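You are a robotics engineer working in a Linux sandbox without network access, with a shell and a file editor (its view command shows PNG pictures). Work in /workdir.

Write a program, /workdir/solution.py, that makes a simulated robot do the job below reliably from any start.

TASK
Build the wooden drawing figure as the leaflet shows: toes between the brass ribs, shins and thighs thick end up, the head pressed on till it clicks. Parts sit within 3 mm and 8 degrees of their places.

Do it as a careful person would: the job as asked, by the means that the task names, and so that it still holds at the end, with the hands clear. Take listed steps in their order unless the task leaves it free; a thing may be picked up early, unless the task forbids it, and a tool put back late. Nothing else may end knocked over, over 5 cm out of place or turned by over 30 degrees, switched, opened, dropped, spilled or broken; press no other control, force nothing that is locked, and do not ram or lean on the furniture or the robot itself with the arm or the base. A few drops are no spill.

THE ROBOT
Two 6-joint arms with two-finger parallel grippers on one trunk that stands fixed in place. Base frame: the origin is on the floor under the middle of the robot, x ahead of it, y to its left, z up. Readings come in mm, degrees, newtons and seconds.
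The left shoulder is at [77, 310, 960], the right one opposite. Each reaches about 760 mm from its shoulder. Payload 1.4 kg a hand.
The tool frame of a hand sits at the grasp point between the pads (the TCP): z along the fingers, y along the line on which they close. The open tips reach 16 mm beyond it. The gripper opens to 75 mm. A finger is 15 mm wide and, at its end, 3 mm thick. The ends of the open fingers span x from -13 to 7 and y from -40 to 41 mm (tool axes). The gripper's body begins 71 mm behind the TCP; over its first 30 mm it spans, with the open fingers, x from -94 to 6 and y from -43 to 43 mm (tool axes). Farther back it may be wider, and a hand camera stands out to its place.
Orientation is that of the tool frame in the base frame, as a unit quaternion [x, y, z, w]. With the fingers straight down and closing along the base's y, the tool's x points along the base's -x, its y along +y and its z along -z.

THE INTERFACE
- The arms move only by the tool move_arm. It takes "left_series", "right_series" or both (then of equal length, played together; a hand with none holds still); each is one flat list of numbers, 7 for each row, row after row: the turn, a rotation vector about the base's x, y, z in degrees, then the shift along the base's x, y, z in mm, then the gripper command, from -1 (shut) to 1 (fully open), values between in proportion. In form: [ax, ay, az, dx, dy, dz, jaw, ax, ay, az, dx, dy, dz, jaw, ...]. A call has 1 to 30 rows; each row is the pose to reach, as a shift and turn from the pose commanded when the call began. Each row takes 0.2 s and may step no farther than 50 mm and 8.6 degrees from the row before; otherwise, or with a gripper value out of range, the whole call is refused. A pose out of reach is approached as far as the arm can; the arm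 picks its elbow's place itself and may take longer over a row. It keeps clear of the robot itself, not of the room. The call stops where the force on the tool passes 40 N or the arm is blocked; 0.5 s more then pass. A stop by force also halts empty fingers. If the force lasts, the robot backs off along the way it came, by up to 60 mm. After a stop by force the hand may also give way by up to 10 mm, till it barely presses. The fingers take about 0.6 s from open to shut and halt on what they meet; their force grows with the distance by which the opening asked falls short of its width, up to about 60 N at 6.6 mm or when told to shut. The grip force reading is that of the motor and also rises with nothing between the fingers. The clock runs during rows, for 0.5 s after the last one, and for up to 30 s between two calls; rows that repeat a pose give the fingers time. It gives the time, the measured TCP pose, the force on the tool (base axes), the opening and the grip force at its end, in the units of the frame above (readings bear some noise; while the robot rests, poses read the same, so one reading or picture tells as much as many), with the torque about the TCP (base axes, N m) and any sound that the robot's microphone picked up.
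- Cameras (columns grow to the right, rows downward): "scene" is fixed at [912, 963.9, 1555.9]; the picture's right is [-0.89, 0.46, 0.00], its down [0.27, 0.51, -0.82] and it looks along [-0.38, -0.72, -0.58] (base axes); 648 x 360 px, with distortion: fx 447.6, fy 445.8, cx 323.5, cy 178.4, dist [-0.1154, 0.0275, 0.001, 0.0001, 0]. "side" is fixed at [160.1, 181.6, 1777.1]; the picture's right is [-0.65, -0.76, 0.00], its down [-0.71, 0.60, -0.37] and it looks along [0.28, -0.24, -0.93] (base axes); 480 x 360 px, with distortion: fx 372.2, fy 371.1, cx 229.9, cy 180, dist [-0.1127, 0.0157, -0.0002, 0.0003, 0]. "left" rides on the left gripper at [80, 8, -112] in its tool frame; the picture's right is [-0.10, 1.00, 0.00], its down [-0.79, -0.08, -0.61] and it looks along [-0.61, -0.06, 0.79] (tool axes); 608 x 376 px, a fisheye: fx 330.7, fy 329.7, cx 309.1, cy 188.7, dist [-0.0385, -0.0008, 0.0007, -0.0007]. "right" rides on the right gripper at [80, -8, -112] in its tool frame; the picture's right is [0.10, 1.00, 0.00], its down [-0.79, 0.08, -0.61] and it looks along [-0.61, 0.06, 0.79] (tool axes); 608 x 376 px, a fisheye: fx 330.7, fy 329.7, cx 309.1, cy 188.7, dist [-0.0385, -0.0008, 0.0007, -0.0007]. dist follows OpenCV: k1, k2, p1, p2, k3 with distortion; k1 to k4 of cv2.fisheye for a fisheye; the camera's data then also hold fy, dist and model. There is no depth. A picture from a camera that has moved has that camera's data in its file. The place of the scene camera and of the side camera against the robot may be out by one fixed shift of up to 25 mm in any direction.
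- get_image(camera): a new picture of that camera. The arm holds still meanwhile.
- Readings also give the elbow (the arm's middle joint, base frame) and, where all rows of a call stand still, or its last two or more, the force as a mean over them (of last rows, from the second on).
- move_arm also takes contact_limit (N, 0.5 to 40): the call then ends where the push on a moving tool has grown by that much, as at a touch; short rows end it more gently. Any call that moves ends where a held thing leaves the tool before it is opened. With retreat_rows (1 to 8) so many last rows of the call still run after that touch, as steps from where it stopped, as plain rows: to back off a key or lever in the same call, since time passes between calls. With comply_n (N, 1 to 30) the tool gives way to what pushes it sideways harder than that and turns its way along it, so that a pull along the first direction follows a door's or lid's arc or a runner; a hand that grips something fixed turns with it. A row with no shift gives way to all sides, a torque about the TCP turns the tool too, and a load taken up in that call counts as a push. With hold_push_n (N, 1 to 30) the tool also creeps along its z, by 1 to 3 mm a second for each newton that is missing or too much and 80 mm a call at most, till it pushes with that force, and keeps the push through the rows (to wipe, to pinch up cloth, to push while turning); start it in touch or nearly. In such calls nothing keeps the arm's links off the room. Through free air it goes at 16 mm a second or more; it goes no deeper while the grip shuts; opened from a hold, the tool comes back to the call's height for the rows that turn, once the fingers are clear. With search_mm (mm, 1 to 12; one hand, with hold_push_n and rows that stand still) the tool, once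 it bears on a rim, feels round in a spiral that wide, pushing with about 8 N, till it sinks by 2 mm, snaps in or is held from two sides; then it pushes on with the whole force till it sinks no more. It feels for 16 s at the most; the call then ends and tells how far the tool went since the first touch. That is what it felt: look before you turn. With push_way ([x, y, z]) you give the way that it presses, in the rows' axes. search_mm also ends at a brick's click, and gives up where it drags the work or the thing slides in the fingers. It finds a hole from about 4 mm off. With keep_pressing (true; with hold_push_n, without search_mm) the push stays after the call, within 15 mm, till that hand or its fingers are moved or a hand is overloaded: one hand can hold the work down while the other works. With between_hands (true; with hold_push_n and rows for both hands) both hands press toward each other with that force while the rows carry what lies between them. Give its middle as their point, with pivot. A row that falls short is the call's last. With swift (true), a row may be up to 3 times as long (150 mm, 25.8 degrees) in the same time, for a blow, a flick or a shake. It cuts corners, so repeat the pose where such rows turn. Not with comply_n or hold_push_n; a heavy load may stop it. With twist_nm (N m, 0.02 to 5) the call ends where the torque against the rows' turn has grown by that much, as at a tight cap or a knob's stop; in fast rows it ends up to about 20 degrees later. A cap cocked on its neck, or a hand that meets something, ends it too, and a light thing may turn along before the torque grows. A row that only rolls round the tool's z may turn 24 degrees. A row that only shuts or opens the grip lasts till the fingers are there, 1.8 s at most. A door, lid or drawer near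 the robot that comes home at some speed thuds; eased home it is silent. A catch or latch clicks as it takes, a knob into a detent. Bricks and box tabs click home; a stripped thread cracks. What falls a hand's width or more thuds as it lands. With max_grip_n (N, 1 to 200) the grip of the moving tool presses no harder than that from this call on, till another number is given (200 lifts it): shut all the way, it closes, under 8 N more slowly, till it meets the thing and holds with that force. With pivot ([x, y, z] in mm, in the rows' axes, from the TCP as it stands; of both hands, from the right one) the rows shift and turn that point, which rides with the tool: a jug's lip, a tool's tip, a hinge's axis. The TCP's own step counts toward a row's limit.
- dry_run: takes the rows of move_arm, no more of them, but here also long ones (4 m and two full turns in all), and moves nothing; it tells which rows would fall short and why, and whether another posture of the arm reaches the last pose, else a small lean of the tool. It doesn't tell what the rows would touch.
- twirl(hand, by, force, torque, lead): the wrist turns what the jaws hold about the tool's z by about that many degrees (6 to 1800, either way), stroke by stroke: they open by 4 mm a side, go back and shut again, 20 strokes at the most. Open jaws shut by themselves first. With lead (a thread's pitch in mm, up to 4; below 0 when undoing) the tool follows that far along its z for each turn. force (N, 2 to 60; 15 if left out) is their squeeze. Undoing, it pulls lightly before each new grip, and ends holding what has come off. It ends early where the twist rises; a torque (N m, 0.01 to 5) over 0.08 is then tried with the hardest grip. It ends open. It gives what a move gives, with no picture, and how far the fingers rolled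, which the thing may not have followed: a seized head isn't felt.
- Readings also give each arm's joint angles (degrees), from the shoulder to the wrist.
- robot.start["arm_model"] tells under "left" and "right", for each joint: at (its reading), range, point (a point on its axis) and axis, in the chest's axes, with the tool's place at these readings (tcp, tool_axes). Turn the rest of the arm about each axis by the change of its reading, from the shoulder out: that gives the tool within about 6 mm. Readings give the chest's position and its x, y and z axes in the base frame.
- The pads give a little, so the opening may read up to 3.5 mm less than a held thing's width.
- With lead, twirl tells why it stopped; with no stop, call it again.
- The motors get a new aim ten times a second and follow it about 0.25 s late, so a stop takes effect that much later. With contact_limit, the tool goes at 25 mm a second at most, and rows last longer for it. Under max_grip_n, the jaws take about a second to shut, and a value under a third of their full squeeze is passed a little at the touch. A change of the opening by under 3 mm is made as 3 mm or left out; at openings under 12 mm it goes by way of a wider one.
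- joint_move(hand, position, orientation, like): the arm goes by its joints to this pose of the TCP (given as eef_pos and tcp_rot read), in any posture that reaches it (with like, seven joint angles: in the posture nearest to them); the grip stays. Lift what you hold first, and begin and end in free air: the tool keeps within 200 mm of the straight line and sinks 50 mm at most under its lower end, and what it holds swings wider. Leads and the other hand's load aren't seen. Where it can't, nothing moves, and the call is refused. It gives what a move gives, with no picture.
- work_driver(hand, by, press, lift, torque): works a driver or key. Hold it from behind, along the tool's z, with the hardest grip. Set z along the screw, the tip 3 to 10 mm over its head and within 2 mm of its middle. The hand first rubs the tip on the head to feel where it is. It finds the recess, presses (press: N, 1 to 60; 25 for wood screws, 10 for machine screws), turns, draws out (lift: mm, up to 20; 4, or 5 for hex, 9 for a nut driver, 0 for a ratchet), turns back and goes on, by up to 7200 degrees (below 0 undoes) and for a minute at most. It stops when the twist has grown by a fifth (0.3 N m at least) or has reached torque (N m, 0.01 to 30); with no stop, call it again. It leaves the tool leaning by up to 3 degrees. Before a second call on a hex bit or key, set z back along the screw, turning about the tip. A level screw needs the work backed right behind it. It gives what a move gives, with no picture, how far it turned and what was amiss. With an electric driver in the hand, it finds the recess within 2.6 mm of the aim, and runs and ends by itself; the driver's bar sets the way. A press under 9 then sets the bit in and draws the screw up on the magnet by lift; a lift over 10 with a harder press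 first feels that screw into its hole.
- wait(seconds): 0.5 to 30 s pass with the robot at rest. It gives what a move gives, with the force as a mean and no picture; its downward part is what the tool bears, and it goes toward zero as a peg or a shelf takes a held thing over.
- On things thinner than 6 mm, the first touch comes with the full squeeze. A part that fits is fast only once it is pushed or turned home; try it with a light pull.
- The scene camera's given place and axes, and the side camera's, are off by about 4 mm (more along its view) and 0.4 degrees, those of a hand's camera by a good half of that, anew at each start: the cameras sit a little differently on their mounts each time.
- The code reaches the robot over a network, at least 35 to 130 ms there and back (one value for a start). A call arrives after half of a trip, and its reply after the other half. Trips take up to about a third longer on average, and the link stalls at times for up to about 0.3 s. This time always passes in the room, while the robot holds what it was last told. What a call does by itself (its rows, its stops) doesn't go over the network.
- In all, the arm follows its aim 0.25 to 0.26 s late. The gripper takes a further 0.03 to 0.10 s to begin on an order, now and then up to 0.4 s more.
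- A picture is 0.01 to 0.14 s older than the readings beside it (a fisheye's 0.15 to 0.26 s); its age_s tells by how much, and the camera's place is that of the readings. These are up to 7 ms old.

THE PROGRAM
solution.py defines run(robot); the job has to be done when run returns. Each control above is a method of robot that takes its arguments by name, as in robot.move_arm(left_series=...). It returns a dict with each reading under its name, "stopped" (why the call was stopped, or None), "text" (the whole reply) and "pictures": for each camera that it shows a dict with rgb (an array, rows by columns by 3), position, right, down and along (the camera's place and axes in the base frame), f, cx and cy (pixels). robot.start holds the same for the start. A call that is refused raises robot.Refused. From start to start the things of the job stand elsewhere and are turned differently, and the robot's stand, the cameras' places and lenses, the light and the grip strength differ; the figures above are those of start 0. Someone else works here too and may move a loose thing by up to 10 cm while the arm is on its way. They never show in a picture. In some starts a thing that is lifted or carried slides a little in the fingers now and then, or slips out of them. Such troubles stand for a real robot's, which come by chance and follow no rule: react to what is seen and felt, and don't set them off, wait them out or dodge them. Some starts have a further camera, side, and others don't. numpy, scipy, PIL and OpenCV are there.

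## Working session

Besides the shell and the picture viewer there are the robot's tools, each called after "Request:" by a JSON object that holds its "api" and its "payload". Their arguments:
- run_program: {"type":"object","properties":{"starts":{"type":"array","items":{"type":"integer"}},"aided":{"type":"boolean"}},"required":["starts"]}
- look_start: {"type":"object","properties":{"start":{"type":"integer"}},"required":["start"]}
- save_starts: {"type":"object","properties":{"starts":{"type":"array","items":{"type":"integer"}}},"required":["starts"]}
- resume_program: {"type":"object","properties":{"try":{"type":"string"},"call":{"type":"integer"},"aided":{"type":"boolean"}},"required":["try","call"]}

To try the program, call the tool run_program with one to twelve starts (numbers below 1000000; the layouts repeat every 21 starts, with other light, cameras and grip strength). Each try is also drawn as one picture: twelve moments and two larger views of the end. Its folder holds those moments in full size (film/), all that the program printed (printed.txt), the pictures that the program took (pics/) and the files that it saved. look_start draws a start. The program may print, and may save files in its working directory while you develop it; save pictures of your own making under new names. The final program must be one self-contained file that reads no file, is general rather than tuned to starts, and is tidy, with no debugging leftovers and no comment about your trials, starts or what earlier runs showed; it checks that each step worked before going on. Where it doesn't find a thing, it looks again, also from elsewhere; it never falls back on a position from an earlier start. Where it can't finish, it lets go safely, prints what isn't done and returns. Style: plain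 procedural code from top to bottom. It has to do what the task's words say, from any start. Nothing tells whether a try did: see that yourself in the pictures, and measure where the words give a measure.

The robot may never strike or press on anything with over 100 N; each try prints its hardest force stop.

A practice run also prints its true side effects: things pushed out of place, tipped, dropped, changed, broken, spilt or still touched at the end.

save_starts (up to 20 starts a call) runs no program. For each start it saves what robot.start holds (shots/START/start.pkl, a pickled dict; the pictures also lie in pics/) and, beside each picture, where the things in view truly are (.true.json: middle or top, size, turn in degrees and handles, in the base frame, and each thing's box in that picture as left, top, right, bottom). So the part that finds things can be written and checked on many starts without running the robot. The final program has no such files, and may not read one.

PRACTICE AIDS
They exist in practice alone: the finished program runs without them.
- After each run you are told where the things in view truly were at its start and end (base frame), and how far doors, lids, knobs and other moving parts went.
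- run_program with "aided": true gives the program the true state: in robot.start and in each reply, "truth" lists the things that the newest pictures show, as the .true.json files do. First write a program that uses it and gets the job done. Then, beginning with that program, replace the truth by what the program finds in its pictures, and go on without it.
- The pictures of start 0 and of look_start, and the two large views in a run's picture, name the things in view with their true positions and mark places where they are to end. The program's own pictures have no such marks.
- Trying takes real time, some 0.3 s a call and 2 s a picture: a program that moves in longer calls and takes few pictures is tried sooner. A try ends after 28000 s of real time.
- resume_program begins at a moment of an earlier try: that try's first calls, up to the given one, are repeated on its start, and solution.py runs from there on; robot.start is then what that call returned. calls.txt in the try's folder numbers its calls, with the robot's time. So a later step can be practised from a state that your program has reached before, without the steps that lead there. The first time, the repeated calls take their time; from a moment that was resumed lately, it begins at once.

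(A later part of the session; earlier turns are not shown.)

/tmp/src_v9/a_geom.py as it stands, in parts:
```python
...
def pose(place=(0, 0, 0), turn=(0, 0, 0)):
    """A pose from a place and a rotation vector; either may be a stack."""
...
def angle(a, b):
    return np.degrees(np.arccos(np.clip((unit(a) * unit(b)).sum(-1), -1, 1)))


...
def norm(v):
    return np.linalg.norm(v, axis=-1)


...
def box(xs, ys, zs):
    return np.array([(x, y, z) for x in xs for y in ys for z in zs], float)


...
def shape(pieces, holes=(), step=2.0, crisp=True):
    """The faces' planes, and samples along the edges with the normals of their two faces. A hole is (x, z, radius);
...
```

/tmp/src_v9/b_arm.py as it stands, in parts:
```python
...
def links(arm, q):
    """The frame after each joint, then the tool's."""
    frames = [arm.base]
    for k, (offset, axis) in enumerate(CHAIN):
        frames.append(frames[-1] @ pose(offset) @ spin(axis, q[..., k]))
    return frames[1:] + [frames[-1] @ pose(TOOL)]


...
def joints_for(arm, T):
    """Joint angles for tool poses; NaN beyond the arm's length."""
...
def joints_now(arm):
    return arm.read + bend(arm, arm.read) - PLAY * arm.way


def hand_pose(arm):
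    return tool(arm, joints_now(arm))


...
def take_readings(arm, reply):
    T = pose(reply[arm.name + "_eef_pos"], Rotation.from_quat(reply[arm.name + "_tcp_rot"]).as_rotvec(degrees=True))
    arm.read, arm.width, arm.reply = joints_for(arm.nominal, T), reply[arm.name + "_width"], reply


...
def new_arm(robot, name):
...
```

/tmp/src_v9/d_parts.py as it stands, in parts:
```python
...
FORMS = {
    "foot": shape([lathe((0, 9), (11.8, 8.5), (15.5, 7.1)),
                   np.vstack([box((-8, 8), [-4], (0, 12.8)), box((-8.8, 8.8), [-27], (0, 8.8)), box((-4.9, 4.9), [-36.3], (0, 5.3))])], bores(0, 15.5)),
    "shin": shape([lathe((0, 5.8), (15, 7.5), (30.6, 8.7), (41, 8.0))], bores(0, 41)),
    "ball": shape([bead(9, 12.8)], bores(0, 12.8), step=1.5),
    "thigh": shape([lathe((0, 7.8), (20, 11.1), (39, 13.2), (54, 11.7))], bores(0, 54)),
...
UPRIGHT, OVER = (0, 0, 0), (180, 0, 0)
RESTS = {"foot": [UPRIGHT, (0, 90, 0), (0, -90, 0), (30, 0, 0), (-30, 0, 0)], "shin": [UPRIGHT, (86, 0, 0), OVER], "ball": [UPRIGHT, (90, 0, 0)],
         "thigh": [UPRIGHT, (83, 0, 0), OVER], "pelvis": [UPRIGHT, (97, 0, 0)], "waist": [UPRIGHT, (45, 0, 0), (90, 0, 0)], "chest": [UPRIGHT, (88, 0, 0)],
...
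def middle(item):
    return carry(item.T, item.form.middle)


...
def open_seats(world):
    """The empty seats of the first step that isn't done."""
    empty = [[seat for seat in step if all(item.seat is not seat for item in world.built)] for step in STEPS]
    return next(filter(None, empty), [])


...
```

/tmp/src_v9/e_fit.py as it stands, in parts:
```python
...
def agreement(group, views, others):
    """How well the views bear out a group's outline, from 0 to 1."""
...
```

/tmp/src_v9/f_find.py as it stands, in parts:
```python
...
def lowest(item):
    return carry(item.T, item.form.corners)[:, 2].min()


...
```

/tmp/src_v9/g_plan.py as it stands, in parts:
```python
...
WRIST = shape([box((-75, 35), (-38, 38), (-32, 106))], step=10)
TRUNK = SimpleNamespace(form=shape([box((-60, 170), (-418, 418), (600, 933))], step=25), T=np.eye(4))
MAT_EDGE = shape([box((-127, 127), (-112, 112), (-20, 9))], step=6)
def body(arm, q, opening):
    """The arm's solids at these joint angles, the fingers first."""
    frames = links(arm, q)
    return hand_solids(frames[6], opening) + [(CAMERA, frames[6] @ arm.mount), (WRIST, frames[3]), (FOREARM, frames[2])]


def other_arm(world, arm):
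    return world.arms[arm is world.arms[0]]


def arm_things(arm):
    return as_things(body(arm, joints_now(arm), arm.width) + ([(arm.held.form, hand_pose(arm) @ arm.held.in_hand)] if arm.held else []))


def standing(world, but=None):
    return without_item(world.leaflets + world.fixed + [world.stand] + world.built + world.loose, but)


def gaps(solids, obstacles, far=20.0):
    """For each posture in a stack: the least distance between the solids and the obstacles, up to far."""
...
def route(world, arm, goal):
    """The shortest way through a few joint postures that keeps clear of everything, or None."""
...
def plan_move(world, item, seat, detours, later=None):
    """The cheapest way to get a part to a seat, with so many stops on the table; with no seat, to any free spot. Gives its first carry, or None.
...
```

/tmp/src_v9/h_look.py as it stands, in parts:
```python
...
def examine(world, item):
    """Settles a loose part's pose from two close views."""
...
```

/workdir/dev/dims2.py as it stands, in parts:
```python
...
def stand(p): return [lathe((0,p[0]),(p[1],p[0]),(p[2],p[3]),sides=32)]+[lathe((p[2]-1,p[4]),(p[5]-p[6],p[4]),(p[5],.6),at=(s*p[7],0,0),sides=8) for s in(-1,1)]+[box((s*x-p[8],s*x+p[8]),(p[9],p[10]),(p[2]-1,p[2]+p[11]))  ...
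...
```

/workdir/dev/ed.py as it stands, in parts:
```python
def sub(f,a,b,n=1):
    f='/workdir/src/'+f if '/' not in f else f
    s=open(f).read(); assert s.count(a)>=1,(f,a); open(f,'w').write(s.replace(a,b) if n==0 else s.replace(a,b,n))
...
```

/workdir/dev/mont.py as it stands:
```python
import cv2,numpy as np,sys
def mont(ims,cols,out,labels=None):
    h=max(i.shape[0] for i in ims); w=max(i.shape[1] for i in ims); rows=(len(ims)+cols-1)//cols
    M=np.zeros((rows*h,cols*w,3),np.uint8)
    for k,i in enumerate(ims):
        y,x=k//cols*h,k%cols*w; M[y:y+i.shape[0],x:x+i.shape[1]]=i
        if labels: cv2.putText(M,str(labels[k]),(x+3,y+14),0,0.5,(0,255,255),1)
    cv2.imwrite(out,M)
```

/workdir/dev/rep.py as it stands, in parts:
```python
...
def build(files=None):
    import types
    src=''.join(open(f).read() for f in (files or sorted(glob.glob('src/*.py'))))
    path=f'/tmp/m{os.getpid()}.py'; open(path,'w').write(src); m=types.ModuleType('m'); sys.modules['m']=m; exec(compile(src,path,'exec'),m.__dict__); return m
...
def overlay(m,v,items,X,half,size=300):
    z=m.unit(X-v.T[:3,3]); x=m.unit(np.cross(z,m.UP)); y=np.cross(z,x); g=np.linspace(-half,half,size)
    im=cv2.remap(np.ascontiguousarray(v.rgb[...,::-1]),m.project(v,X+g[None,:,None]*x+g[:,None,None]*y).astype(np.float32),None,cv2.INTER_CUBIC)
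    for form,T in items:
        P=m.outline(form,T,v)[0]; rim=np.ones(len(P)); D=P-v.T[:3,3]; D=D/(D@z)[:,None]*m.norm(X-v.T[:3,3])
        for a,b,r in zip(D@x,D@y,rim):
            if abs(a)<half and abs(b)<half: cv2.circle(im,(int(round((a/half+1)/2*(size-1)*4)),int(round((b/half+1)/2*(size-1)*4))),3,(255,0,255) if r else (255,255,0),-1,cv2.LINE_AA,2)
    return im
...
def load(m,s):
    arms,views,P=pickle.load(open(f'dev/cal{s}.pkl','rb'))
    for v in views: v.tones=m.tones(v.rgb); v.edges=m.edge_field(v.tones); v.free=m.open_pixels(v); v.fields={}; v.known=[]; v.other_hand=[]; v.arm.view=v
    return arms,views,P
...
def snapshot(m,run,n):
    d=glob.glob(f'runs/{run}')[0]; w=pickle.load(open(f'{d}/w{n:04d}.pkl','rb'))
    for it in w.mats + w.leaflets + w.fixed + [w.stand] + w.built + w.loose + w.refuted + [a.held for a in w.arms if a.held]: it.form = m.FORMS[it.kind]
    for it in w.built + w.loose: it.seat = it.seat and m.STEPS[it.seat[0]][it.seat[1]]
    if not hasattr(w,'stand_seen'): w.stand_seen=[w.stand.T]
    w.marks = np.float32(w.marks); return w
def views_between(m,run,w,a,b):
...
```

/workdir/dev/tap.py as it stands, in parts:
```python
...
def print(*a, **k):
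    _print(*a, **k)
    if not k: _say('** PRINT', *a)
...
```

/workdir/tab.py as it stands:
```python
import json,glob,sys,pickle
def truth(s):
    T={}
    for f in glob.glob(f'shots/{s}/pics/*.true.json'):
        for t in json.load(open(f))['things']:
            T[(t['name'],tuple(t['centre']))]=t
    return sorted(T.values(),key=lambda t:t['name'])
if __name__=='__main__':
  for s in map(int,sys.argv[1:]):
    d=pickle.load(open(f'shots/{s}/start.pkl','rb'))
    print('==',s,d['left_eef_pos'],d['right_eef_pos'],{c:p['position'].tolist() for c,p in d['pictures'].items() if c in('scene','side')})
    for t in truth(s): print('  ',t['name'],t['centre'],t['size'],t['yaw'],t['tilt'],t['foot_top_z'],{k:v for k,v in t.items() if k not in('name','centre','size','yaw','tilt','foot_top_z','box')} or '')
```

```bash
cd /workdir && python3 - <<'E'
import sys; sys.path[:0]=['dev']
from rep import *
m=build(sorted(glob.glob('/tmp/src_v9/*.py')))
w=snapshot(m,'041_start46',140)
V=views_between(m,'041_start46',w,142,148)+views_between(m,'041_start46',w,243,249)
w=snapshot(m,'041_start46',150)
f=[i for i in w.loose if i.kind=='foot'][0]; print(f.T, m.middle(f), m.lowest(f), w.table,[ (i.kind,m.middle(i).round()) for i in w.loose if m.norm(m.middle(i)-m.middle(f))<150])
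X=m.middle(f)
mont([overlay(m,v,[],X,45,300) for v in V]+[overlay(m,v,[(f.form,f.T)]+[(i.form,i.T) for i in w.mats],X,45,300) for v in V],4,'/tmp/v.png',[str(v.call) for v in V]*2)
E
python3 -c "
import json,glob
for s in (4,25):
    for f in glob.glob(f'shots/{s}/pics/*scene*.true.json'):
        t=json.load(open(f)); t=t if isinstance(t,list) else t.get('things',t)
        print([x for x in t if 'foot' in x['name']])
"
```

```text
[[ -0.06  -0.97  -0.24 431.77]
 [ -0.73  -0.11   0.67  34.34]
 [ -0.68   0.22  -0.71 744.8 ]
 [  0.     0.     0.     1.  ]] [441.75  40.36 737.32] 726.8249024180519 726.8249024180519 [('ball', array([463.,  89., 743.])), ('ball', array([335., -64., 734.])), ('foot', array([442.,  40., 737.])), ('shin', array([354., 148., 757.])), ('thigh', array([494., 140., 764.]))]
[{'name': 'wooden foot', 'centre': [282.0, -224.0, 738.0], 'size': [18.0, 45.0, 16.0], 'yaw': -43.0, 'tilt': 0, 'foot_top_z': [730.0, 746.0], 'box': [293, 124, 300, 135]}, {'name': 'wooden foot', 'centre': [452.0, 33.0, 742.0], 'size': [18.0, 45.0, 16.0], 'yaw': 91.0, 'tilt': 39, 'foot_top_z': [730.0, 754.0], 'box': [290, 198, 308, 213]}]
[{'name': 'wooden foot', 'centre': [282.0, -224.0, 738.0], 'size': [18.0, 45.0, 16.0], 'yaw': -43.0, 'tilt': 0, 'foot_top_z': [730.0, 746.0], 'box': [225, 222, 247, 234]}, {'name': 'wooden foot', 'centre': [452.0, 33.0, 742.0], 'size': [18.0, 45.0, 16.0], 'yaw': 91.0, 'tilt': 39, 'foot_top_z': [730.0, 754.0], 'box': [360, 186, 380, 198]}]
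```

View /tmp/v.png

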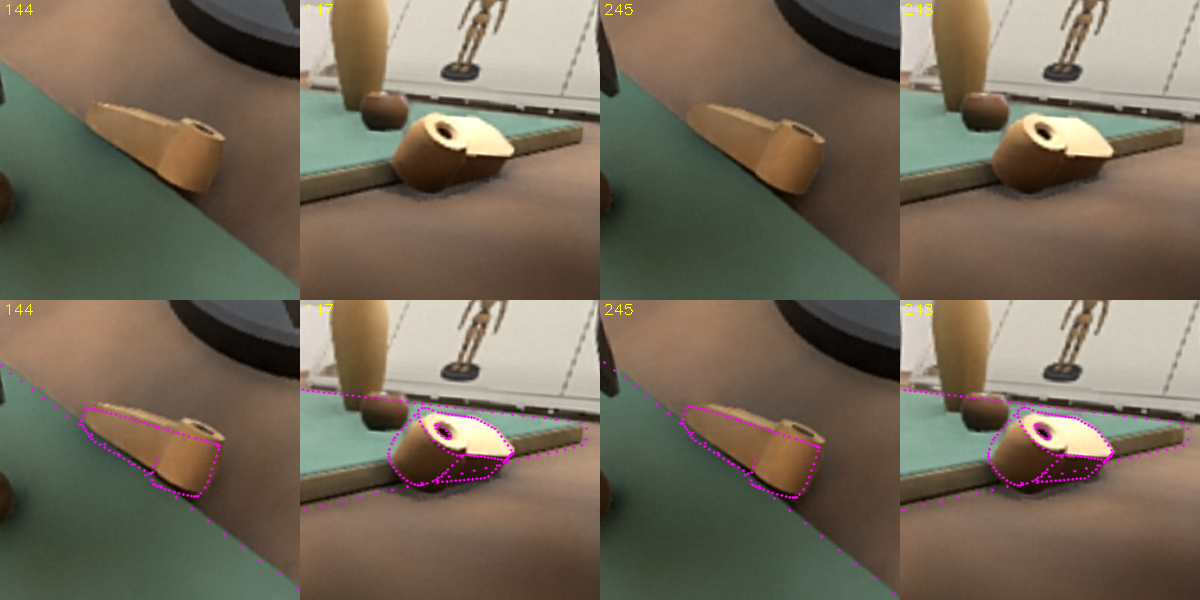

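```bash
cd /workdir && python3 - <<'E'
import sys; sys.path.insert(0,'dev')
from ed import *
sub('src/d_parts.py','''"foot": [UPRIGHT, (0, 90, 0), (0, -90, 0), (30, 0, 0), (-30, 0, 0)], "shin"''','''"foot": [UPRIGHT, (0, 90, 0), (0, -90, 0), (0, 42, 0), (0, -42, 0), (25, 0, 0), (-25, 0, 0)], "shin"''')
E
cat > dev/ex.py <<'E'
import sys; sys.path[:0]=['dev']
from rep import *
m=build()
for n,a,b in ((140,142,148),(242,243,249),(343,344,350)):
    w=snapshot(m,'041_start46',n); V=views_between(m,'041_start46',w,a,b)[-2:]
    f=[i for i in w.loose if i.kind=='foot'][0]
    m.look_twice=lambda *a,**k:V; m.park=lambda *a:None
    m.examine(w,f); print(m.middle(f),m.angle(f.T[:3,2],m.UP),m.agreement([f],f.views,m.standing(w)))
    for d in range(3):
        p=m.plan_move(w,f,m.open_seats(w)[0],d); print('  ',d,p and (p.arm.name,p.cost,p.grip.width))
E
python3 dev/ex.py; sed -n 300,330p runs/041_start45/trace.txt | cut -c1-250; sed -n 462,486p runs/041_start48/trace.txt | cut -c1-250;  sed -n 562,612p runs/041_start50/trace.txt | cut -c1-200
```

```text
[441.22  36.19 737.91] 37.863019165502216 0.33280003017110904
   0 None
   1 ('left', np.float64(30.389925122261047), 45)
   2 ('left', np.float64(31.594286489486695), 45)
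[442.28  37.99 737.92] 38.00090457406709 0.33669948891580703
   0 None
   1 ('left', np.float64(17.724014906423033), 45)
   2 ('left', np.float64(19.494368419002406), 45)
[442.73  37.43 738.  ] 38.228004581325514 0.3598795315662335
   0 None
   1 ('left', np.float64(19.745747209217683), 45)
   2 ('left', np.float64(21.918148926573622), 45)
 608    glide to z 784.3 miss [ 0.8 -0.3 -1.5]
 608   width 16.5
 608  thread ball right pitch 30 stop 4
 620   fit_figure stand conf 0.59 [478.1 -17.5 726.6] tilt 0.4 hd -21.1 [58, 62, 57]
 620   fit_hold ball conf 0.49 [495.6 -23.9 915.6] tilt 1.4 hd -15.3 [47, 37, 44]
 620   in hand [-0.8  0.1  0.3] [-3.5 -1.2 -4.6] off [ 1.5 -0.9 14. ] [ 1.4 -0.2  0. ]
 621    glide to z 929.7 miss [-0.3 -0.4 -3.2]
 622    glide to z 925.7 miss [ 1.2  0.8 -2. ]
 623    glide to z 921.7 miss [1.  0.6 2.4]
 624    glide to z 929.7 miss [-1.1  0.4 -3. ]
 625    glide to z 925.7 miss [-0.2 -0.6  0.9]
 626    glide to z 921.7 miss [3.2 1.4 2.1]
 627    glide to z 929.7 miss [0.8 0.6 2.7]
 628    glide to z 925.7 miss [-0.2 -0.2 -2.1]
 629    glide to z 921.7 miss [0.2 0.2 1.9]
 630    glide to z 915.2 miss [0.5 0.5 0.4]
 631    glide to z 909.2 miss [ 0.3 -0.7 -0.7]
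 640 ** PRINT Setback: the left arm finds no free way
 640 == recover
 643    glide to z 933.2 miss [-0.3 -0.2 -1.5]
 643 ** PRINT Setback: the left arm finds no free way
 643 == recover
 645 ** PRINT Setback: the left arm finds no free way
 645 == recover
 649 == advance ball 2
 649  set_down right [359.1 118.1 752.1]
 651    glide to z 762.1 miss [-0.2  0.7  1.8]
 652    glide to z 751.1 miss [-1.1 -0.1  2. ]
 654    glide to z 792.1 miss [ 0.3  0.3 -1.3]
 654 == advance ball 2
 660   examine ball conf 0.45 [285.5 -52.6 728.6] tilt 3.4 hd -12.2 [59, 24]
 899    glide to z 842.1 miss [-0.8  0.1 -0.5]
 900    glide to z 851.6 miss [-1.   0.3 -0.8]
 901    glide to z 860.5 miss [-1.4 -0.1 -0.6]
 901   width 12.1
 901  thread arm right pitch -31 stop 0
 914   fit_figure chest conf 0.53 [ 463.5 -124.5  922.2] tilt 0.6 hd -62.6 [65, 43, 44]
 914   fit_hold arm conf 0.58 [445.6 -88.5 979.3] tilt 1.4 hd 117.6 [61, 50, 47]
 914   fit_hold arm conf 0.58 [445.6 -88.5 979.1] tilt 1.4 hd 117.8 [62, 50, 48]
 914   in hand [-0.4  0.   0.8] [-0.2 -1.1 -0.3] off [ 1.1 -0.6 11.3] [0.3 1.4 0.4]
 915    glide to z 952.9 miss [1.  0.9 0.7]
 916    glide to z 948.9 miss [-0.6 -1.  -0.1]
 917    glide to z 944.9 miss [ 0.2 -0.3  1.9]
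 918    glide to z 938.4 miss [ 0.3  0.2 -2.4]
 919    glide to z 932.4 miss [-0.3 -0.6 -0.2]
 930    !! None left hand out of reach, approached as far as the arm can: row 2 (row 2: the arm would meet the robot's body; short by 4.0 mm and 0.0 degrees)
 930 ** PRINT Setback: the left arm was stopped
 930 == recover
 933    glide to z 956.4 miss [-0.  -0.7  1.5]
 935 == advance arm 2
 935  thread arm right pitch -32 stop 0
 947    !! None left hand out of reach, approached as far as the arm can: row 3 (row 3: the arm would meet the robot's body; short by 19.0 mm and 3.0 degrees)
 947 ** PRINT Setback: the left arm was stopped
 947 == recover
 951 == advance arm 2
 951  set_down right [497.8  44.3 764.2]
1027    glide to z 915.0 miss [-0.1 -0.5  1.2]
1029    glide to z 930.6 miss [-0.8  1.3  2.1]
1036   fit_figure chest conf 0.57 [ 468.5 -111.3  920.1] tilt 0.8 hd -0.6 [51, 58]
1036   find_seated arm conf 0.52 [ 427.2 -111.1  951.2] tilt 4.0 hd -179.8 [51, 52]
1036   seated arm h 2.0 twist 0.8 base 0.0 crooked 0.11 facing -0.6
1036   SEAT arm
1036 == advance arm 1
1042   examine arm conf 0.60 [ 554.3 -429.   849. ] tilt 5.1 hd -94.4 [63, 55]
1042  take arm right pitch 26>30 w 21.6 stop 0 cost 8.1 seat [ 504.1 -113.9  969.1]
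1046   reach_for arm conf 0.53 [ 554.8 -429.1  848.3] tilt 4.9 hd -94.6 [53]
1047    glide to z 878.6 miss [-0.4 -0.   0.2]
1048    glide to z 874.6 miss [ 0.9 -0.5  1.8]
1049    glide to z 870.6 miss [ 0.6 -0.4 -1.3]
1050    glide to z 865.6 miss [-0.7 -1.7  0. ]
1052    glide to z 876.7 miss [-2.6  2.1 -4.9]
1053    glide to z 881.8 miss [-2.3  2.2 -4.8]
1054    glide to z 887.0 miss [ -2.2   1.6 -10.8]
1055    glide to z 886.3 miss [-3.3  2.1 -8. ]
1056    glide to z 867.0 miss [-0.3  2.3  1.1]
1056 ** PRINT Setback: the arm binds in this grip
1056 == recover
1060    glide to z 905.6 miss [-2.2 -4.  -6. ]
1061 == advance arm 1
1067   examine arm conf 0.54 [ 555.3 -424.9  848.4] tilt 3.9 hd -92.6 [53, 54]
1067  take arm right pitch 21>24 w 21.6 stop 0 cost 9.8 seat [ 505.2 -113.4  969.6]
1071   reach_for arm conf 0.55 [ 555.7 -425.3  847.9] tilt 3.9 hd -92.1 [55]
1072    glide to z 879.0 miss [-0.4  1.3  1.2]
1073    glide to z 875.0 miss [ 0.1 -0.3  1. ]
1074    glide to z 871.0 miss [ 0.5 -0.8  0.5]
1075    glide to z 866.0 miss [ 0.3 -1.1  2.1]
1077    glide to z 877.1 miss [-3.5  0.9 -8.3]
1078    glide to z 878.8 miss [-3.1  1.5 -8.1]
1079    glide to z 867.2 miss [ 0.6  0.1 -0.6]
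1079 ** PRINT Setback: the arm binds in this grip
1079 == recover
1083    glide to z 906.0 miss [-3.5 -0.3 -5.3]
1084 == advance arm 1
1090   examine arm conf 0.54 [ 555.1 -425.5  846.4] tilt 1.3 hd -83.8 [46, 61]
1090  take arm right pitch 48>48 w 21.6 stop 0 cost 2.7 seat [ 501.4 -111.7  964.3]
1095   reach_for arm conf 0.50 [ 555.4 -425.1  846.6] tilt 0.1 hd -82.9 [50]
1096    glide to z 875.8 miss [ 1.   0.9 -0. ]
1097    glide to z 871.8 miss [ 0.   0.5 -0.8]
1098    glide to z 867.8 miss [ 0.5 -2.4  1.7]
1099    glide to z 875.8 miss [ 0.4  0.8 -3.5]
1100    glide to z 871.8 miss [-0.6  0.8 -2.5]
1101    glide to z 867.8 miss [-0.7  0.8  1.5]
1102    glide to z 862.8 miss [-0.7  0.7  1. ]
1104    glide to z 873.7 miss [-1.5  0.8 -6.7]
1105    glide to z 877.0 miss [-2.2  1.  -1. ]
1106    glide to z 886.0 miss [-2.   0.2 -2.2]
1107    glide to z 893.9 miss [-0.7  0.  -0.6]
```

```bash
cd /workdir && cat >> dev/ex.py <<'E'
    print(f.T)
X=m.middle(f)
mont([overlay(m,v,[],X,32,400) for v in f.views]+[overlay(m,v,[(f.form,f.T)],X,32,400) for v in f.views],2,'/tmp/v.png',[str(v.call) for v in V]*2)
E
python3 dev/ex.py
```

```text
[441.22  36.19 737.91] 37.863019165502216 0.33280003017110904
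   0 None
   1 ('left', np.float64(30.389925122261047), 45)
   2 ('left', np.float64(31.594286489486695), 45)
[[ -0.01  -1.     0.   429.23]
 [  0.79  -0.01  -0.61  40.34]
 [  0.61  -0.01   0.79 732.35]
 [  0.     0.     0.     1.  ]]
[442.28  37.99 737.92] 38.00090457406709 0.33669948891580703
   0 None
   1 ('left', np.float64(17.724014906423033), 45)
   2 ('left', np.float64(19.494368419002406), 45)
[[ -0.02  -1.     0.   430.27]
 [  0.79  -0.01  -0.62  42.1 ]
 [  0.62  -0.01   0.79 732.37]
 [  0.     0.     0.     1.  ]]
[442.73  37.43 738.  ] 38.228004581325514 0.3598795315662335
   0 None
   1 ('left', np.float64(19.745747209217683), 45)
   2 ('left', np.float64(21.918148926573622), 45)
[[ -0.02  -1.     0.   430.73]
 [  0.79  -0.02  -0.62  41.5 ]
 [  0.62  -0.01   0.79 732.39]
 [  0.     0.     0.     1.  ]]
```

View /tmp/v.png

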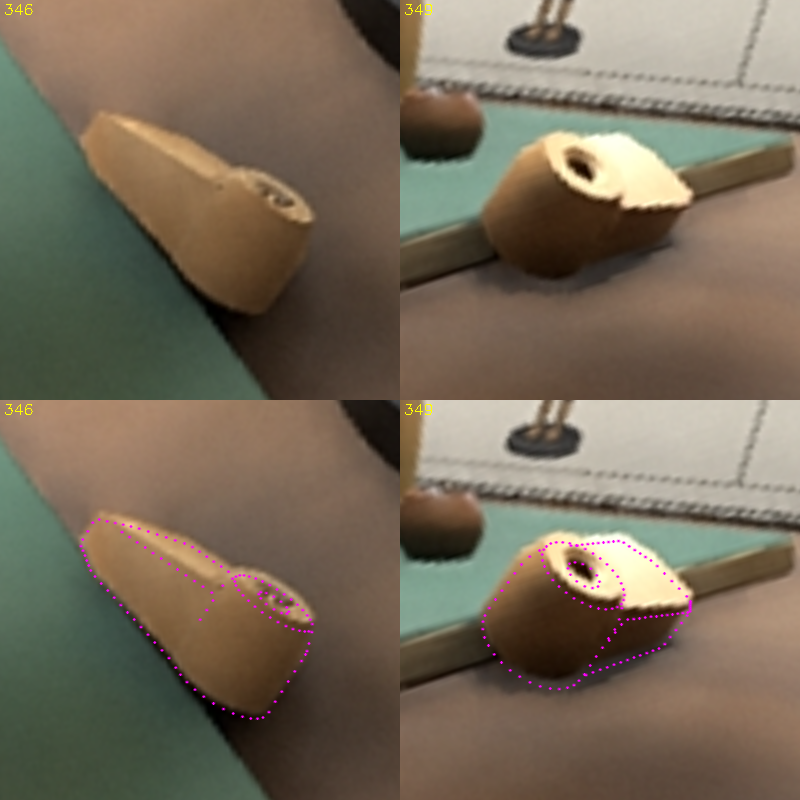

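```bash
cd /workdir && cat dev/rr.py; cat src/b_arm.py; grep -n "HOME\b\|^SURVEY\|def freedom" -A3 src/a_geom.py src/c_survey.py | head -70
```

```text
# replays a run and saves every failed route
from rep import *
import copy
m=build(sorted(glob.glob('/tmp/src_v7/*.py'))+['dev/tap.py']); run=sys.argv[1]; R=Replay(run); route=m.route; n=0
m._say=lambda *a: None; m._pickle=type('P',(),{'dump':staticmethod(lambda *a:None)}); m.open=lambda *a:None; m.cv2=type('C',(),{'__getattr__':lambda s,k:(lambda *a:None) if k=='imwrite' else getattr(cv2,k)})()
m.TAP=type('T',(),{'log':[]})
def tapped(world,arm,goal):
    global n
    r=route(world,arm,goal)
    if r is None:
        n+=1; pickle.dump((m._slim(world),world.arms.index(arm) if 0 else int(arm.name=='right'),goal),open(f'cases/route_{run}_{R.i}_{n}.pkl','wb')); print(run,R.i,sys._getframe(3).f_code.co_name,flush=True)
    return r
m.route=tapped
try: m._run(R)
except Done as e: print('done',e)


# ---------------------------------------------------------------- the arms: kinematics and servo

CHAIN = [((0, 0, 0), "z"), ((20, 0, 0), "y"), ((0, 0, 264), "y"), ((-60, 0, 245), "y"), ((0, 0, 73.9), "x"), ((0, 0, 0), "z")]
TOOL = np.array([44, 0, 166.0])
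LIMITS = np.array([(-148, -45, 2, -88, -88, -118), (148, 118, 175, 88, 88, 118)])
FRICTION = np.array([0.17, 0.38, 0.58, 0.78, 0.45, 0.35])  # degrees by which a joint trails its aim
DRAG, SAG = np.array([0, 0.055, 0, 0, 0, 0]), np.array([0, -0.02, 0, 0, 0, 0])  # what each N m of load adds to that: either way, and one way
PLAY = np.array([0.12, 0, 0, 0, 0.08, 0.04])  # degrees of backlash that the motors don't read
NEAR_ENOUGH = np.array([0.07, 0.05, 0.08, 0.1, 0.2, 0.5])  # degrees of error for which a joint isn't moved
FLEX = np.array([0, 0.04, 0.03, 0.39, 0.75, 0])  # degrees for each N m of load that the motors don't read
GIVE = np.degrees(1 / np.array([80, 80, 80, 10, 10, 10]))  # degrees for each N m by which the motors give way


def links(arm, q):
    """The frame after each joint, then the tool's."""
    frames = [arm.base]
    for k, (offset, axis) in enumerate(CHAIN):
        frames.append(frames[-1] @ pose(offset) @ spin(axis, q[..., k]))
    return frames[1:] + [frames[-1] @ pose(TOOL)]


def tool(arm, q):
    return links(arm, q)[-1]


def joints_for(arm, T):
    """Joint angles for tool poses; NaN beyond the arm's length."""
    T = inv(arm.base) @ T
    x, y, z = np.moveaxis(carry(T, -TOOL), -1, 0)
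    heading = np.degrees(np.arctan2(y, x))
    R = spin("z", -heading) @ T
    pitch = np.arctan2(-R[..., 0, 2], -R[..., 2, 2]) + np.pi
    out, up = np.hypot(x, y) - CHAIN[1][0][0] - CHAIN[4][0][2] * np.sin(pitch), z - CHAIN[4][0][2] * np.cos(pitch)
    upper, fore, crank = CHAIN[2][0][2], norm(CHAIN[3][0]), np.arctan2(-CHAIN[3][0][0], CHAIN[3][0][2])
    cosine = (out ** 2 + up ** 2 - upper ** 2 - fore ** 2) / (2 * upper * fore)
    elbow = np.arccos(np.where(np.abs(cosine) < 1, cosine, np.nan))
    shoulder = np.arctan2(out, up) - np.arctan2(fore * np.sin(elbow), upper + fore * np.cos(elbow))
    rest = [shoulder, elbow + crank, pitch - shoulder - elbow - crank, -np.arcsin(np.clip(R[..., 1, 2], -1, 1)), np.arctan2(R[..., 1, 0], R[..., 1, 1])]
    return np.stack([heading, *np.degrees(rest)], -1)


def levers(frames, point):
    """For each joint: how a degree of it moves the point (mm) and turns the tool (degrees)."""
    axes = np.stack([F[..., :3, "xyz".index(axis)] for F, (_, axis) in zip(frames, CHAIN)], -2)
    origins = np.stack([F[..., :3, 3] for F in frames[:6]], -2)
    return np.concatenate([np.cross(axes, point[..., None, :] - origins) * np.pi / 180, axes], -1)


def loads(arm, q):
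    """The torque of the arm's own weight on each joint, in N m."""
    frames = links(arm, q)
    masses = [(1, (0, 0, 132), 1.2), (2, (-30, 0, 122), 1.0), (3, (0, 0, 40), 0.85), (5, (0, 0, 66), 0.9)]
    return sum(-0.562 * kg * levers(frames, carry(frames[k], at))[..., 2] * (np.arange(6) <= k) for k, at, kg in masses)


def bend(arm, q):
    """True joint angles less those read, at the angles read."""
    return arm.offsets + arm.flex * loads(arm, q)


def as_read(arm, q):
    return q - bend(arm, q - bend(arm, q))


def joints_now(arm):
    return arm.read + bend(arm, arm.read) - PLAY * arm.way


def hand_pose(arm):
    return tool(arm, joints_now(arm))


def freedom(arm, q):
    """Degrees left to the nearest joint limit or to a nearly straight elbow; negative out of reach."""
    aim = q - arm.offsets
    room = np.minimum(aim - LIMITS[0], LIMITS[1] - aim).min(-1)
    return np.nan_to_num(np.minimum(room, (aim[..., 2] - 22) / 2), nan=-99)


def take_readings(arm, reply):
    T = pose(reply[arm.name + "_eef_pos"], Rotation.from_quat(reply[arm.name + "_tcp_rot"]).as_rotvec(degrees=True))
    arm.read, arm.width, arm.reply = joints_for(arm.nominal, T), reply[arm.name + "_width"], reply


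def camera_mount(side):
    T = np.eye(4)
    T[:3, :3] = Rotation.from_matrix([[-0.0974 * side, -0.7871, -0.6091], [0.9952, -0.077 * side, -0.0596 * side], [0, -0.612, 0.7908]]).as_matrix()
    T[:3, 3] = 79.6, 7.6 * side, -112
    return T


def new_arm(robot, name):
    side = 1 if name == "left" else -1
    chest = pose(robot.start["chest position"], Rotation.from_matrix(np.transpose(robot.start["chest axes"])).as_rotvec(degrees=True))
    arm = SimpleNamespace(robot=robot, name=name, side=side, base=chest @ pose((*robot.start["arm_model"][name]["point"][0][:2], 0)),
                          offsets=np.zeros(6), flex=FLEX, way=np.zeros(6), surplus=np.zeros(6), friction=np.array([FRICTION, FRICTION]),
                          opening=75.0, held=None, gripped=0.0, way_out=None, astray=False, mount=camera_mount(side))
    arm.nominal = SimpleNamespace(base=arm.base)
    take_readings(arm, robot.start)
    arm.aim = arm.read
    return arm


def in_steps(arm, path, pace, turn=6):
    """The joint path, divided so that no step moves the tool farther than pace or turns it by more than turn."""
    steps = [path[0]]
    for a, b in zip(path, path[1:]):
        poses = tool(arm, np.linspace(a, b, 9))
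        size = np.maximum(norm(np.diff(poses[:, :3, 3], axis=0)) / pace, norm(turn_of(poses[1:] @ inv(poses[:-1]))) / turn).max()
        steps += list(np.linspace(a, b, int(8 * size) + 2)[1:])
    return np.array(steps)


def send(arm, aims, **options):
    """Plays joint aims as rows. Tells whether all were played."""
    aims = in_steps(arm.nominal, [arm.aim, *aims], 46, 8)[1:]
    for first in range(0, len(aims), 30):
        start, poses = tool(arm.nominal, arm.aim), tool(arm.nominal, aims[first:first + 30])
        rows = np.c_[turn_of(poses @ inv(start)), poses[:, :3, 3] - start[:3, 3], np.full(len(poses), arm.opening / 37.5 - 1)]
        take_readings(arm, arm.robot.move_arm(**{arm.name + "_series": rows.ravel().tolist()}, **options))
        if arm.reply["stopped"] or "short by" in arm.reply["text"]:
            arm.aim, arm.astray = arm.read, True
            return False
        arm.aim = aims[first:first + 30][-1]
    return True


def regain_aim(arm):
    """After a stop the commanded pose is only roughly known: commands a known one, if the robot allows that here."""
    T = tool(arm.nominal, arm.read)
    with suppress(arm.robot.Refused):
        reply = arm.robot.joint_move(hand=arm.name, position=T[:3, 3].tolist(), orientation=Rotation.from_matrix(T[:3, :3]).as_quat().tolist(),
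                                     like=arm.reply[arm.name + "_joint angles"])
        arm.aim, arm.astray = arm.read, False
        take_readings(arm, reply)


def trail(arm, way, load):
    return way * (np.where(way > 0, *arm.friction) + DRAG * np.abs(load)) + SAG * load


def follow(arm, path, pace=32, free=True):
    """Moves through true joint angles, leading each joint by its friction; slow moves in free air learn what that is. Tells whether the arm got there."""
    path, aims, before = in_steps(arm, [joints_now(arm), *path], pace), [], arm.read
    resting = np.ptp(path, axis=0) < NEAR_ENOUGH
    for change, wanted, load in zip(np.diff(path, axis=0) * ~resting, as_read(arm, path[1:]), loads(arm, path[1:])):
        way = np.where(np.abs(change) > 0.015, np.sign(change), arm.way)
        arm.way, arm.surplus = way, arm.surplus * (way == arm.way) * np.exp(-np.abs(change) / 6)
        lead = trail(arm, way, load) + arm.surplus
        aims += [wanted + PLAY * way + lead] if aims else [before + 0.7 * lead, wanted + PLAY * way + lead]
    done = send(arm, np.where(resting, arm.aim, aims + aims[-1:] * 2))
    surplus = np.clip(arm.aim - arm.read - trail(arm, way, load), -0.5, 0.5) * (done and free and pace <= 10)
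    lesson = 0.15 * surplus * (way * (arm.read - before) > 0.15)
    arm.friction, arm.surplus = arm.friction + way * lesson * [way > 0, way < 0], surplus - lesson
    return done


def bear_down(arm, rest, point, forces):
    """Pushes straight down at a point with these forces in turn, from the joint aims with which the hand rests there."""
    torques = -np.outer(forces, np.degrees(levers(links(arm, joints_now(arm)), point)[:, 2]) / 1000)
    return send(arm, rest + torques * (GIVE + FLEX))
src/c_survey.py:146:HOME = np.array([50, 0, 100, 70, 0, 0.0])
src/c_survey.py:147:SURVEY = np.array([(34, 6, 104, 54, 34, 61), (-5, 9, 98, 52, 13, 12), (-21, 13, 101, 37, 42, 52), (-33, 9, 109, 14, 8, 9),
src/c_survey.py-148-                   (-32, -34, 130, 63, -2, -23), (-26, -16, 121, 64, 1, -24), (-25, 11, 102, 66, -24, 101), (-35, 44, 40, 74, 11, 49),
src/c_survey.py-149-                   (-24, 48, 37, 79, -1, 7), (-17, 43, 39, 82, 10, 50), (19, 44, 40, 83, -2, 66), (26, 36, 53, 76, 6, 101),
src/c_survey.py-150-                   (63, 9, 97, 79, 34, 83), (60, 8, 96, 78, 16, 62)])
--
src/c_survey.py:162:        follow(arm, [for_side(arm, HOME)])
src/c_survey.py-163-    for arm in arms:
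src/c_survey.py-164-        for q in SURVEY:
src/c_survey.py-165-            follow(arm, [for_side(arm, q)])
--
src/c_survey.py:167:        follow(arm, [for_side(arm, HOME)])
src/c_survey.py-168-    return views
```

```bash
cd /workdir && sed -i "s#/tmp/src_v7/#'+sys.argv[2]+'/#" dev/rr.py && (nohup python3 dev/rr.py 041_start45 /tmp/src_v9 > /tmp/rr45.txt 2>&1 &) ; cat > dev/body.py <<'E'
import sys,re; sys.path[:0]=['dev']
from rep import *
m=build()
class Rb: pass
for d in sorted(glob.glob('runs/0[2-4]*')):
    try: log=pickle.load(open(d+'/log.pkl','rb'))
    except Exception: continue
    if 'arm_model' not in log[0][2]: continue
    rb=Rb(); rb.start=log[0][2]; arms={n:m.new_arm(rb,n) for n in('left','right')}
    prev=log[0][2]
    for i,(name,k,r) in enumerate(log):
        if isinstance(r,str): 
            print(d[5:],i,name,'REFUSED',r[:150]); continue
        if name=='move_arm' and 'short by' in r['text']:
            side=[x for x in k if x.endswith('series')][0][:-7]; a=arms[side]
            txt=re.findall(r'\(row[^)]*\)?[^)]*\)',r['text'])[0]; row=int(re.findall(r'row (\d+)',txt)[0])
            m.take_readings(a,prev); T0=m.hand_pose(a); rows=np.reshape(k[side+'_series'],(-1,7))[row-1]
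            T=m.pose(T0[:3,3]+rows[3:6])@m.pose(turn=rows[:3])@m.pose(-T0[:3,3])@T0; q=m.joints_for(a,T)
            F=m.links(a,q)
            print(d[5:],i,side,txt[:90],q.round(),'tcp',T[:3,3].round(),'elbow',F[2][:3,3].round(),'wrist',F[3][:3,3].round(),'gap',[round(m.gaps([(f,t[None])],[m.TRUNK],99.)[0]) for f,t in m.body(a,q,75)])
        if 'left_eef_pos' in r: prev=r
E
python3 dev/body.py
```

```text
029_start5 419 right (row 15: the arm would meet the robot's body; short by 3.0 mm and 1.0 degrees) [ 16. -51. 143.  39.  -4.  -4.] tcp [ 261. -233.  983.] elbow [-117. -351. 1127.] wrist [ 121. -283. 1176.] gap [72, 59, 67, 49, 99, 99]
034_start1 769 right (row 24: the arm would meet the robot's body; short by 17.0 mm and 3.0 degrees) [-58.  29. 143.  35. -68. -89.] tcp [ 262. -366.  799.] elbow [ 137. -426. 1191.] wrist [ 187. -506.  957.] gap [48, 16, 3, -2, 7, 37]
034_start1 772 joint_move REFUSED it found no way there; nothing moved
034_start1 775 joint_move REFUSED it found no way there; nothing moved
034_start1 778 joint_move REFUSED it found no way there; nothing moved
034_start1 781 joint_move REFUSED it found no way there; nothing moved
034_start1 784 joint_move REFUSED it found no way there; nothing moved
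034_start1 787 joint_move REFUSED it found no way there; nothing moved
034_start1 790 joint_move REFUSED it found no way there; nothing moved
034_start1 791 joint_move REFUSED it found no way there; nothing moved
038_start19 379 right (row 9: the arm would meet the robot's body; short by 5.0 mm and 1.0 degrees) [96.  8. 84. 83. 54. 47.] tcp [ 146.    1. 1070.] elbow [  54. -243. 1221.] wrist [  31.    4. 1270.] gap [84, 87, 99, 99, 99, 99]
041_start48 929 left (row 2: the arm would meet the robot's body; short by 4.0 mm and 0.0 degrees) [ -96.   -1.   99.   70.  -56. -100.] tcp [ 137.  -25. 1051.] elbow [  59.  286. 1224.] wrist [  31.   36. 1248.] gap [78, 73, 99, 84, 99, 99]
041_start48 946 left (row 3: the arm would meet the robot's body; short by 19.0 mm and 3.0 degrees) [-99. -17. 109.  68. -60. -99.] tcp [ 138.   21. 1082.] elbow [  69.  355. 1213.] wrist [  28.  111. 1262.] gap [99, 93, 99, 98, 99, 99]
041_start48 1066 left (row 3: joint 4 at its end (1 is at the shoulder); short by 7.0 mm and 0.0 degrees) [-62.  66.  32.  88. -47.  96.] tcp [425. -72. 940.] elbow [ 181.   69. 1069.] wrist [ 297. -153. 1094.] gap [68, 99, 79, 99, 65, 84]
```

```bash
cd /workdir && python3 - <<'E'
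import sys; sys.path.insert(0,'dev')
from ed import *
sub('src/g_plan.py','''shape([box((-60, 170), (-418, 418), (600, 933))], step=25)''','''shape([box((-60, 170), (-418, 418), (600, 933)), box((-60, 30), (-70, 70), (933, 1500))], step=25)''')
E
python3 dev/body.py | grep -v REFUSED | cut -c1-30,180-; sleep 200; cat /tmp/rr45.txt
```

```text
029_start5 419 right (row 15: .] wrist [ 121. -283. 1176.] gap [72, 59, 67, 49, 99, 99]
034_start1 769 right (row 24: 1.] wrist [ 187. -506.  957.] gap [48, 16, 3, -2, 7, 37]
038_start19 379 right (row 9: st [  31.    4. 1270.] gap [70, 36, -37, -10, -39, -40]
041_start48 929 left (row 2: t 1224.] wrist [  31.   36. 1248.] gap [54, 42, -39, -44, -44, -41]
041_start48 946 left (row 3: t.] wrist [  28.  111. 1262.] gap [49, 41, -15, -42, -43, 7]
041_start48 1066 left (row 3: 069.] wrist [ 297. -153. 1094.] gap [68, 99, 79, 99, 65, 84]
041_start45 133 look
041_start45 632 look
041_start45 632 look
041_start45 635 look
041_start45 639 park
041_start45 639 park
Setback: the left arm finds no free way
041_start45 642 park
041_start45 642 park
Setback: the left arm finds no free way
041_start45 644 park
041_start45 644 park
```

```bash
cd /workdir && sed -i 's/box((-60, 30), (-70, 70), (933, 1500))/box((-60, 5), (-50, 50), (933, 1500))/' src/g_plan.py && python3 dev/body.py | grep -v REFUSED | cut -c1-30,180- | tail -4; cat dev/rt.py; ls cases | grep route_041; cat > dev/ru.py <<'E'
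import sys; sys.path[:0]=['dev']
from rep import *
m=build()
def loadcase(f):
    w,k,goal=pickle.load(open(f,'rb'))
    for it in w.mats + w.leaflets + w.fixed + [w.stand] + w.built + w.loose + w.refuted + [a.held for a in w.arms if a.held]: it.form = m.FORMS[it.kind]
    return w,w.arms[k],goal
def why(w,arm,q):
    S=m.body(arm,q[None],arm.width); N=['f1','f2','palm','cam','wrist','fore']; other=m.arm_things(m.other_arm(w,arm)); out=[]
    for n,s in zip(N,S):
        for o,name,off in [(o,o.kind,0) for o in m.standing(w)]+[(m.TRUNK,'trunk',0)]+[(o,'other'+x,25) for o,x in zip(other,N+['held'])]:
            g=m.gaps([s],[o],60.)[0]-off
            if g<22: out.append((round(g),n,name))
    return sorted(out)[:5]
if __name__=='__main__':
  for f in sorted(glob.glob('cases/route_041_start45*')):
    w,arm,goal=loadcase(f); q=m.joints_now(arm)
    print(f[6:],arm.name,q.round(),m.hand_pose(arm)[:3,3].round(),why(w,arm,q),'| goal',goal.round(),why(w,arm,goal),[m.route(w,arm,goal) is not None for _ in range(3)],'other',m.joints_now(m.other_arm(w,arm)).round(),w.stand.T[:3,3],flush=True)
E
python3 dev/ru.py
```

```text
038_start19 379 right (row 9: st [  31.    4. 1270.] gap [75, 38, -12, 12, -17, -15]
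041_start48 929 left (row 2: t 1224.] wrist [  31.   36. 1248.] gap [59, 58, -14, -29, -20, -16]
041_start48 946 left (row 3: t.] wrist [  28.  111. 1262.] gap [57, 61, 8, -27, -31, 29]
041_start48 1066 left (row 3: 069.] wrist [ 297. -153. 1094.] gap [68, 99, 79, 99, 65, 84]
from rs import *
from multiprocessing import Pool
def one(f):
    w,arm,goal=load_case(f); out=[]
    for s in range(3):
        t=time.process_time(); w.dice=np.random.default_rng(s); r=m.route(w,arm,goal)
        L=np.nan if r is None else m.norm(np.diff(m.tool(arm,m.in_steps(arm,[m.joints_now(arm),*r],10))[:,:3,3],axis=0)).sum()
        out.append((L,time.process_time()-t))
    return out
R=np.array(Pool(2).map(one,sorted(glob.glob('cases/route_*'))))
print('ok %.2f len %.0f t %.1f'%(np.isfinite(R[...,0]).mean(),np.nanmean(R[...,0]),R[...,1].mean()),np.isfinite(R[...,0]).sum(1))
route_041_start45_133_1.pkl
route_041_start45_632_2.pkl
route_041_start45_632_3.pkl
route_041_start45_635_4.pkl
route_041_start45_639_5.pkl
route_041_start45_639_6.pkl
route_041_start45_642_7.pkl
route_041_start45_642_8.pkl
route_041_start45_644_10.pkl
route_041_start45_644_9.pkl
route_041_start45_133_1.pkl right [ 24.   2. 126.   1. -29. -45.] [422. -80. 943.] [(15, 'f1', 'otherpalm'), (17, 'f2', 'otherpalm'), (17, 'palm', 'otherpalm'), (19, 'f1', 'otherheld'), (19, 'f2', 'otherheld')] | goal [ 70.  24. 102.  42.  68. 102.] [(13, 'cam', 'trunk'), (18, 'wrist', 'otherfore')] [False, False, False] other [-26.  53.  49.  70.  48.  78.] [476.62 -16.18 726.73]
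route_041_start45_632_2.pkl left [ 50.   0. 100.  70.  -0.   0.] [226. 508. 995.] [] | goal [-62.  16. 121.  -7. -55. -60.] [(15, 'palm', 'otherwrist'), (21, 'f1', 'otherpalm')] [False, True, False] other [32. 38. 71. 42. -3. -6.] [478.38 -17.48 726.44]
route_041_start45_632_3.pkl left [ 50.   0. 100.  70.  -0.   0.] [226. 508. 995.] [] | goal [-62.  18. 119.  -5. -56. -36.] [(20, 'wrist', 'otherfore'), (22, 'f2', 'otherpalm')] [True, False, False] other [32. 38. 71. 42. -3. -6.] [478.38 -17.48 726.44]
route_041_start45_635_4.pkl left [-6. 39. 81. 44. 68. 72.] [495. 114. 927.] [] | goal [-62.  16. 121.  -7. -55. -60.] [(15, 'palm', 'otherwrist'), (21, 'f1', 'otherpalm')] [False, False, False] other [32. 38. 71. 42. -3. -6.] [478.38 -17.48 726.44]
route_041_start45_639_5.pkl left [-62.  18. 118.  -4. -55. -36.] [358. -23. 927.] [(21, 'f2', 'otherpalm'), (21, 'wrist', 'otherfore')] | goal [ 50.   0. 100.  70.   0.   0.] [] [False, False, False] other [32. 38. 71. 42. -3. -6.] [478.38 -17.48 726.44]
route_041_start45_639_6.pkl left [-62.  18. 118.  -4. -55. -36.] [358. -23. 927.] [(21, 'f2', 'otherpalm'), (21, 'wrist', 'otherfore')] | goal [ 50.   0. 100.  70.   0.   0.] [] [False, False, False] other [32. 38. 71. 42. -3. -6.] [478.38 -17.48 726.44]
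route_041_start45_642_7.pkl left [-62.  18. 118.  -4. -55. -36.] [358. -24. 928.] [(18, 'wrist', 'otherfore'), (22, 'palm', 'othercam')] | goal [ 50.   0. 100.  70.   0.   0.] [] [False, False, False] other [32. 37. 67. 46. -3. -6.] [478.38 -17.48 726.44]
route_041_start45_642_8.pkl left [-62.  18. 118.  -4. -55. -36.] [358. -24. 928.] [(18, 'wrist', 'otherfore'), (22, 'palm', 'othercam')] | goal [ 50.   0. 100.  70.   0.   0.] [] [False, False, True] other [32. 37. 67. 46. -3. -6.] [478.38 -17.48 726.44]
route_041_start45_644_10.pkl left [-62.  18. 118.  -5. -55. -36.] [358. -25. 928.] [(18, 'wrist', 'otherfore'), (22, 'palm', 'othercam')] | goal [ 50.   0. 100.  70.   0.   0.] [] [True, True, True] other [32. 37. 67. 46. -3. -6.] [478.38 -17.48 726.44]
route_041_start45_644_9.pkl left [-62.  18. 118.  -5. -55. -36.] [358. -25. 928.] [(18, 'wrist', 'otherfore'), (22, 'palm', 'othercam')] | goal [ 50.   0. 100.  70.   0.   0.] [] [False, True, True] other [32. 37. 67. 46. -3. -6.] [478.38 -17.48 726.44]
```

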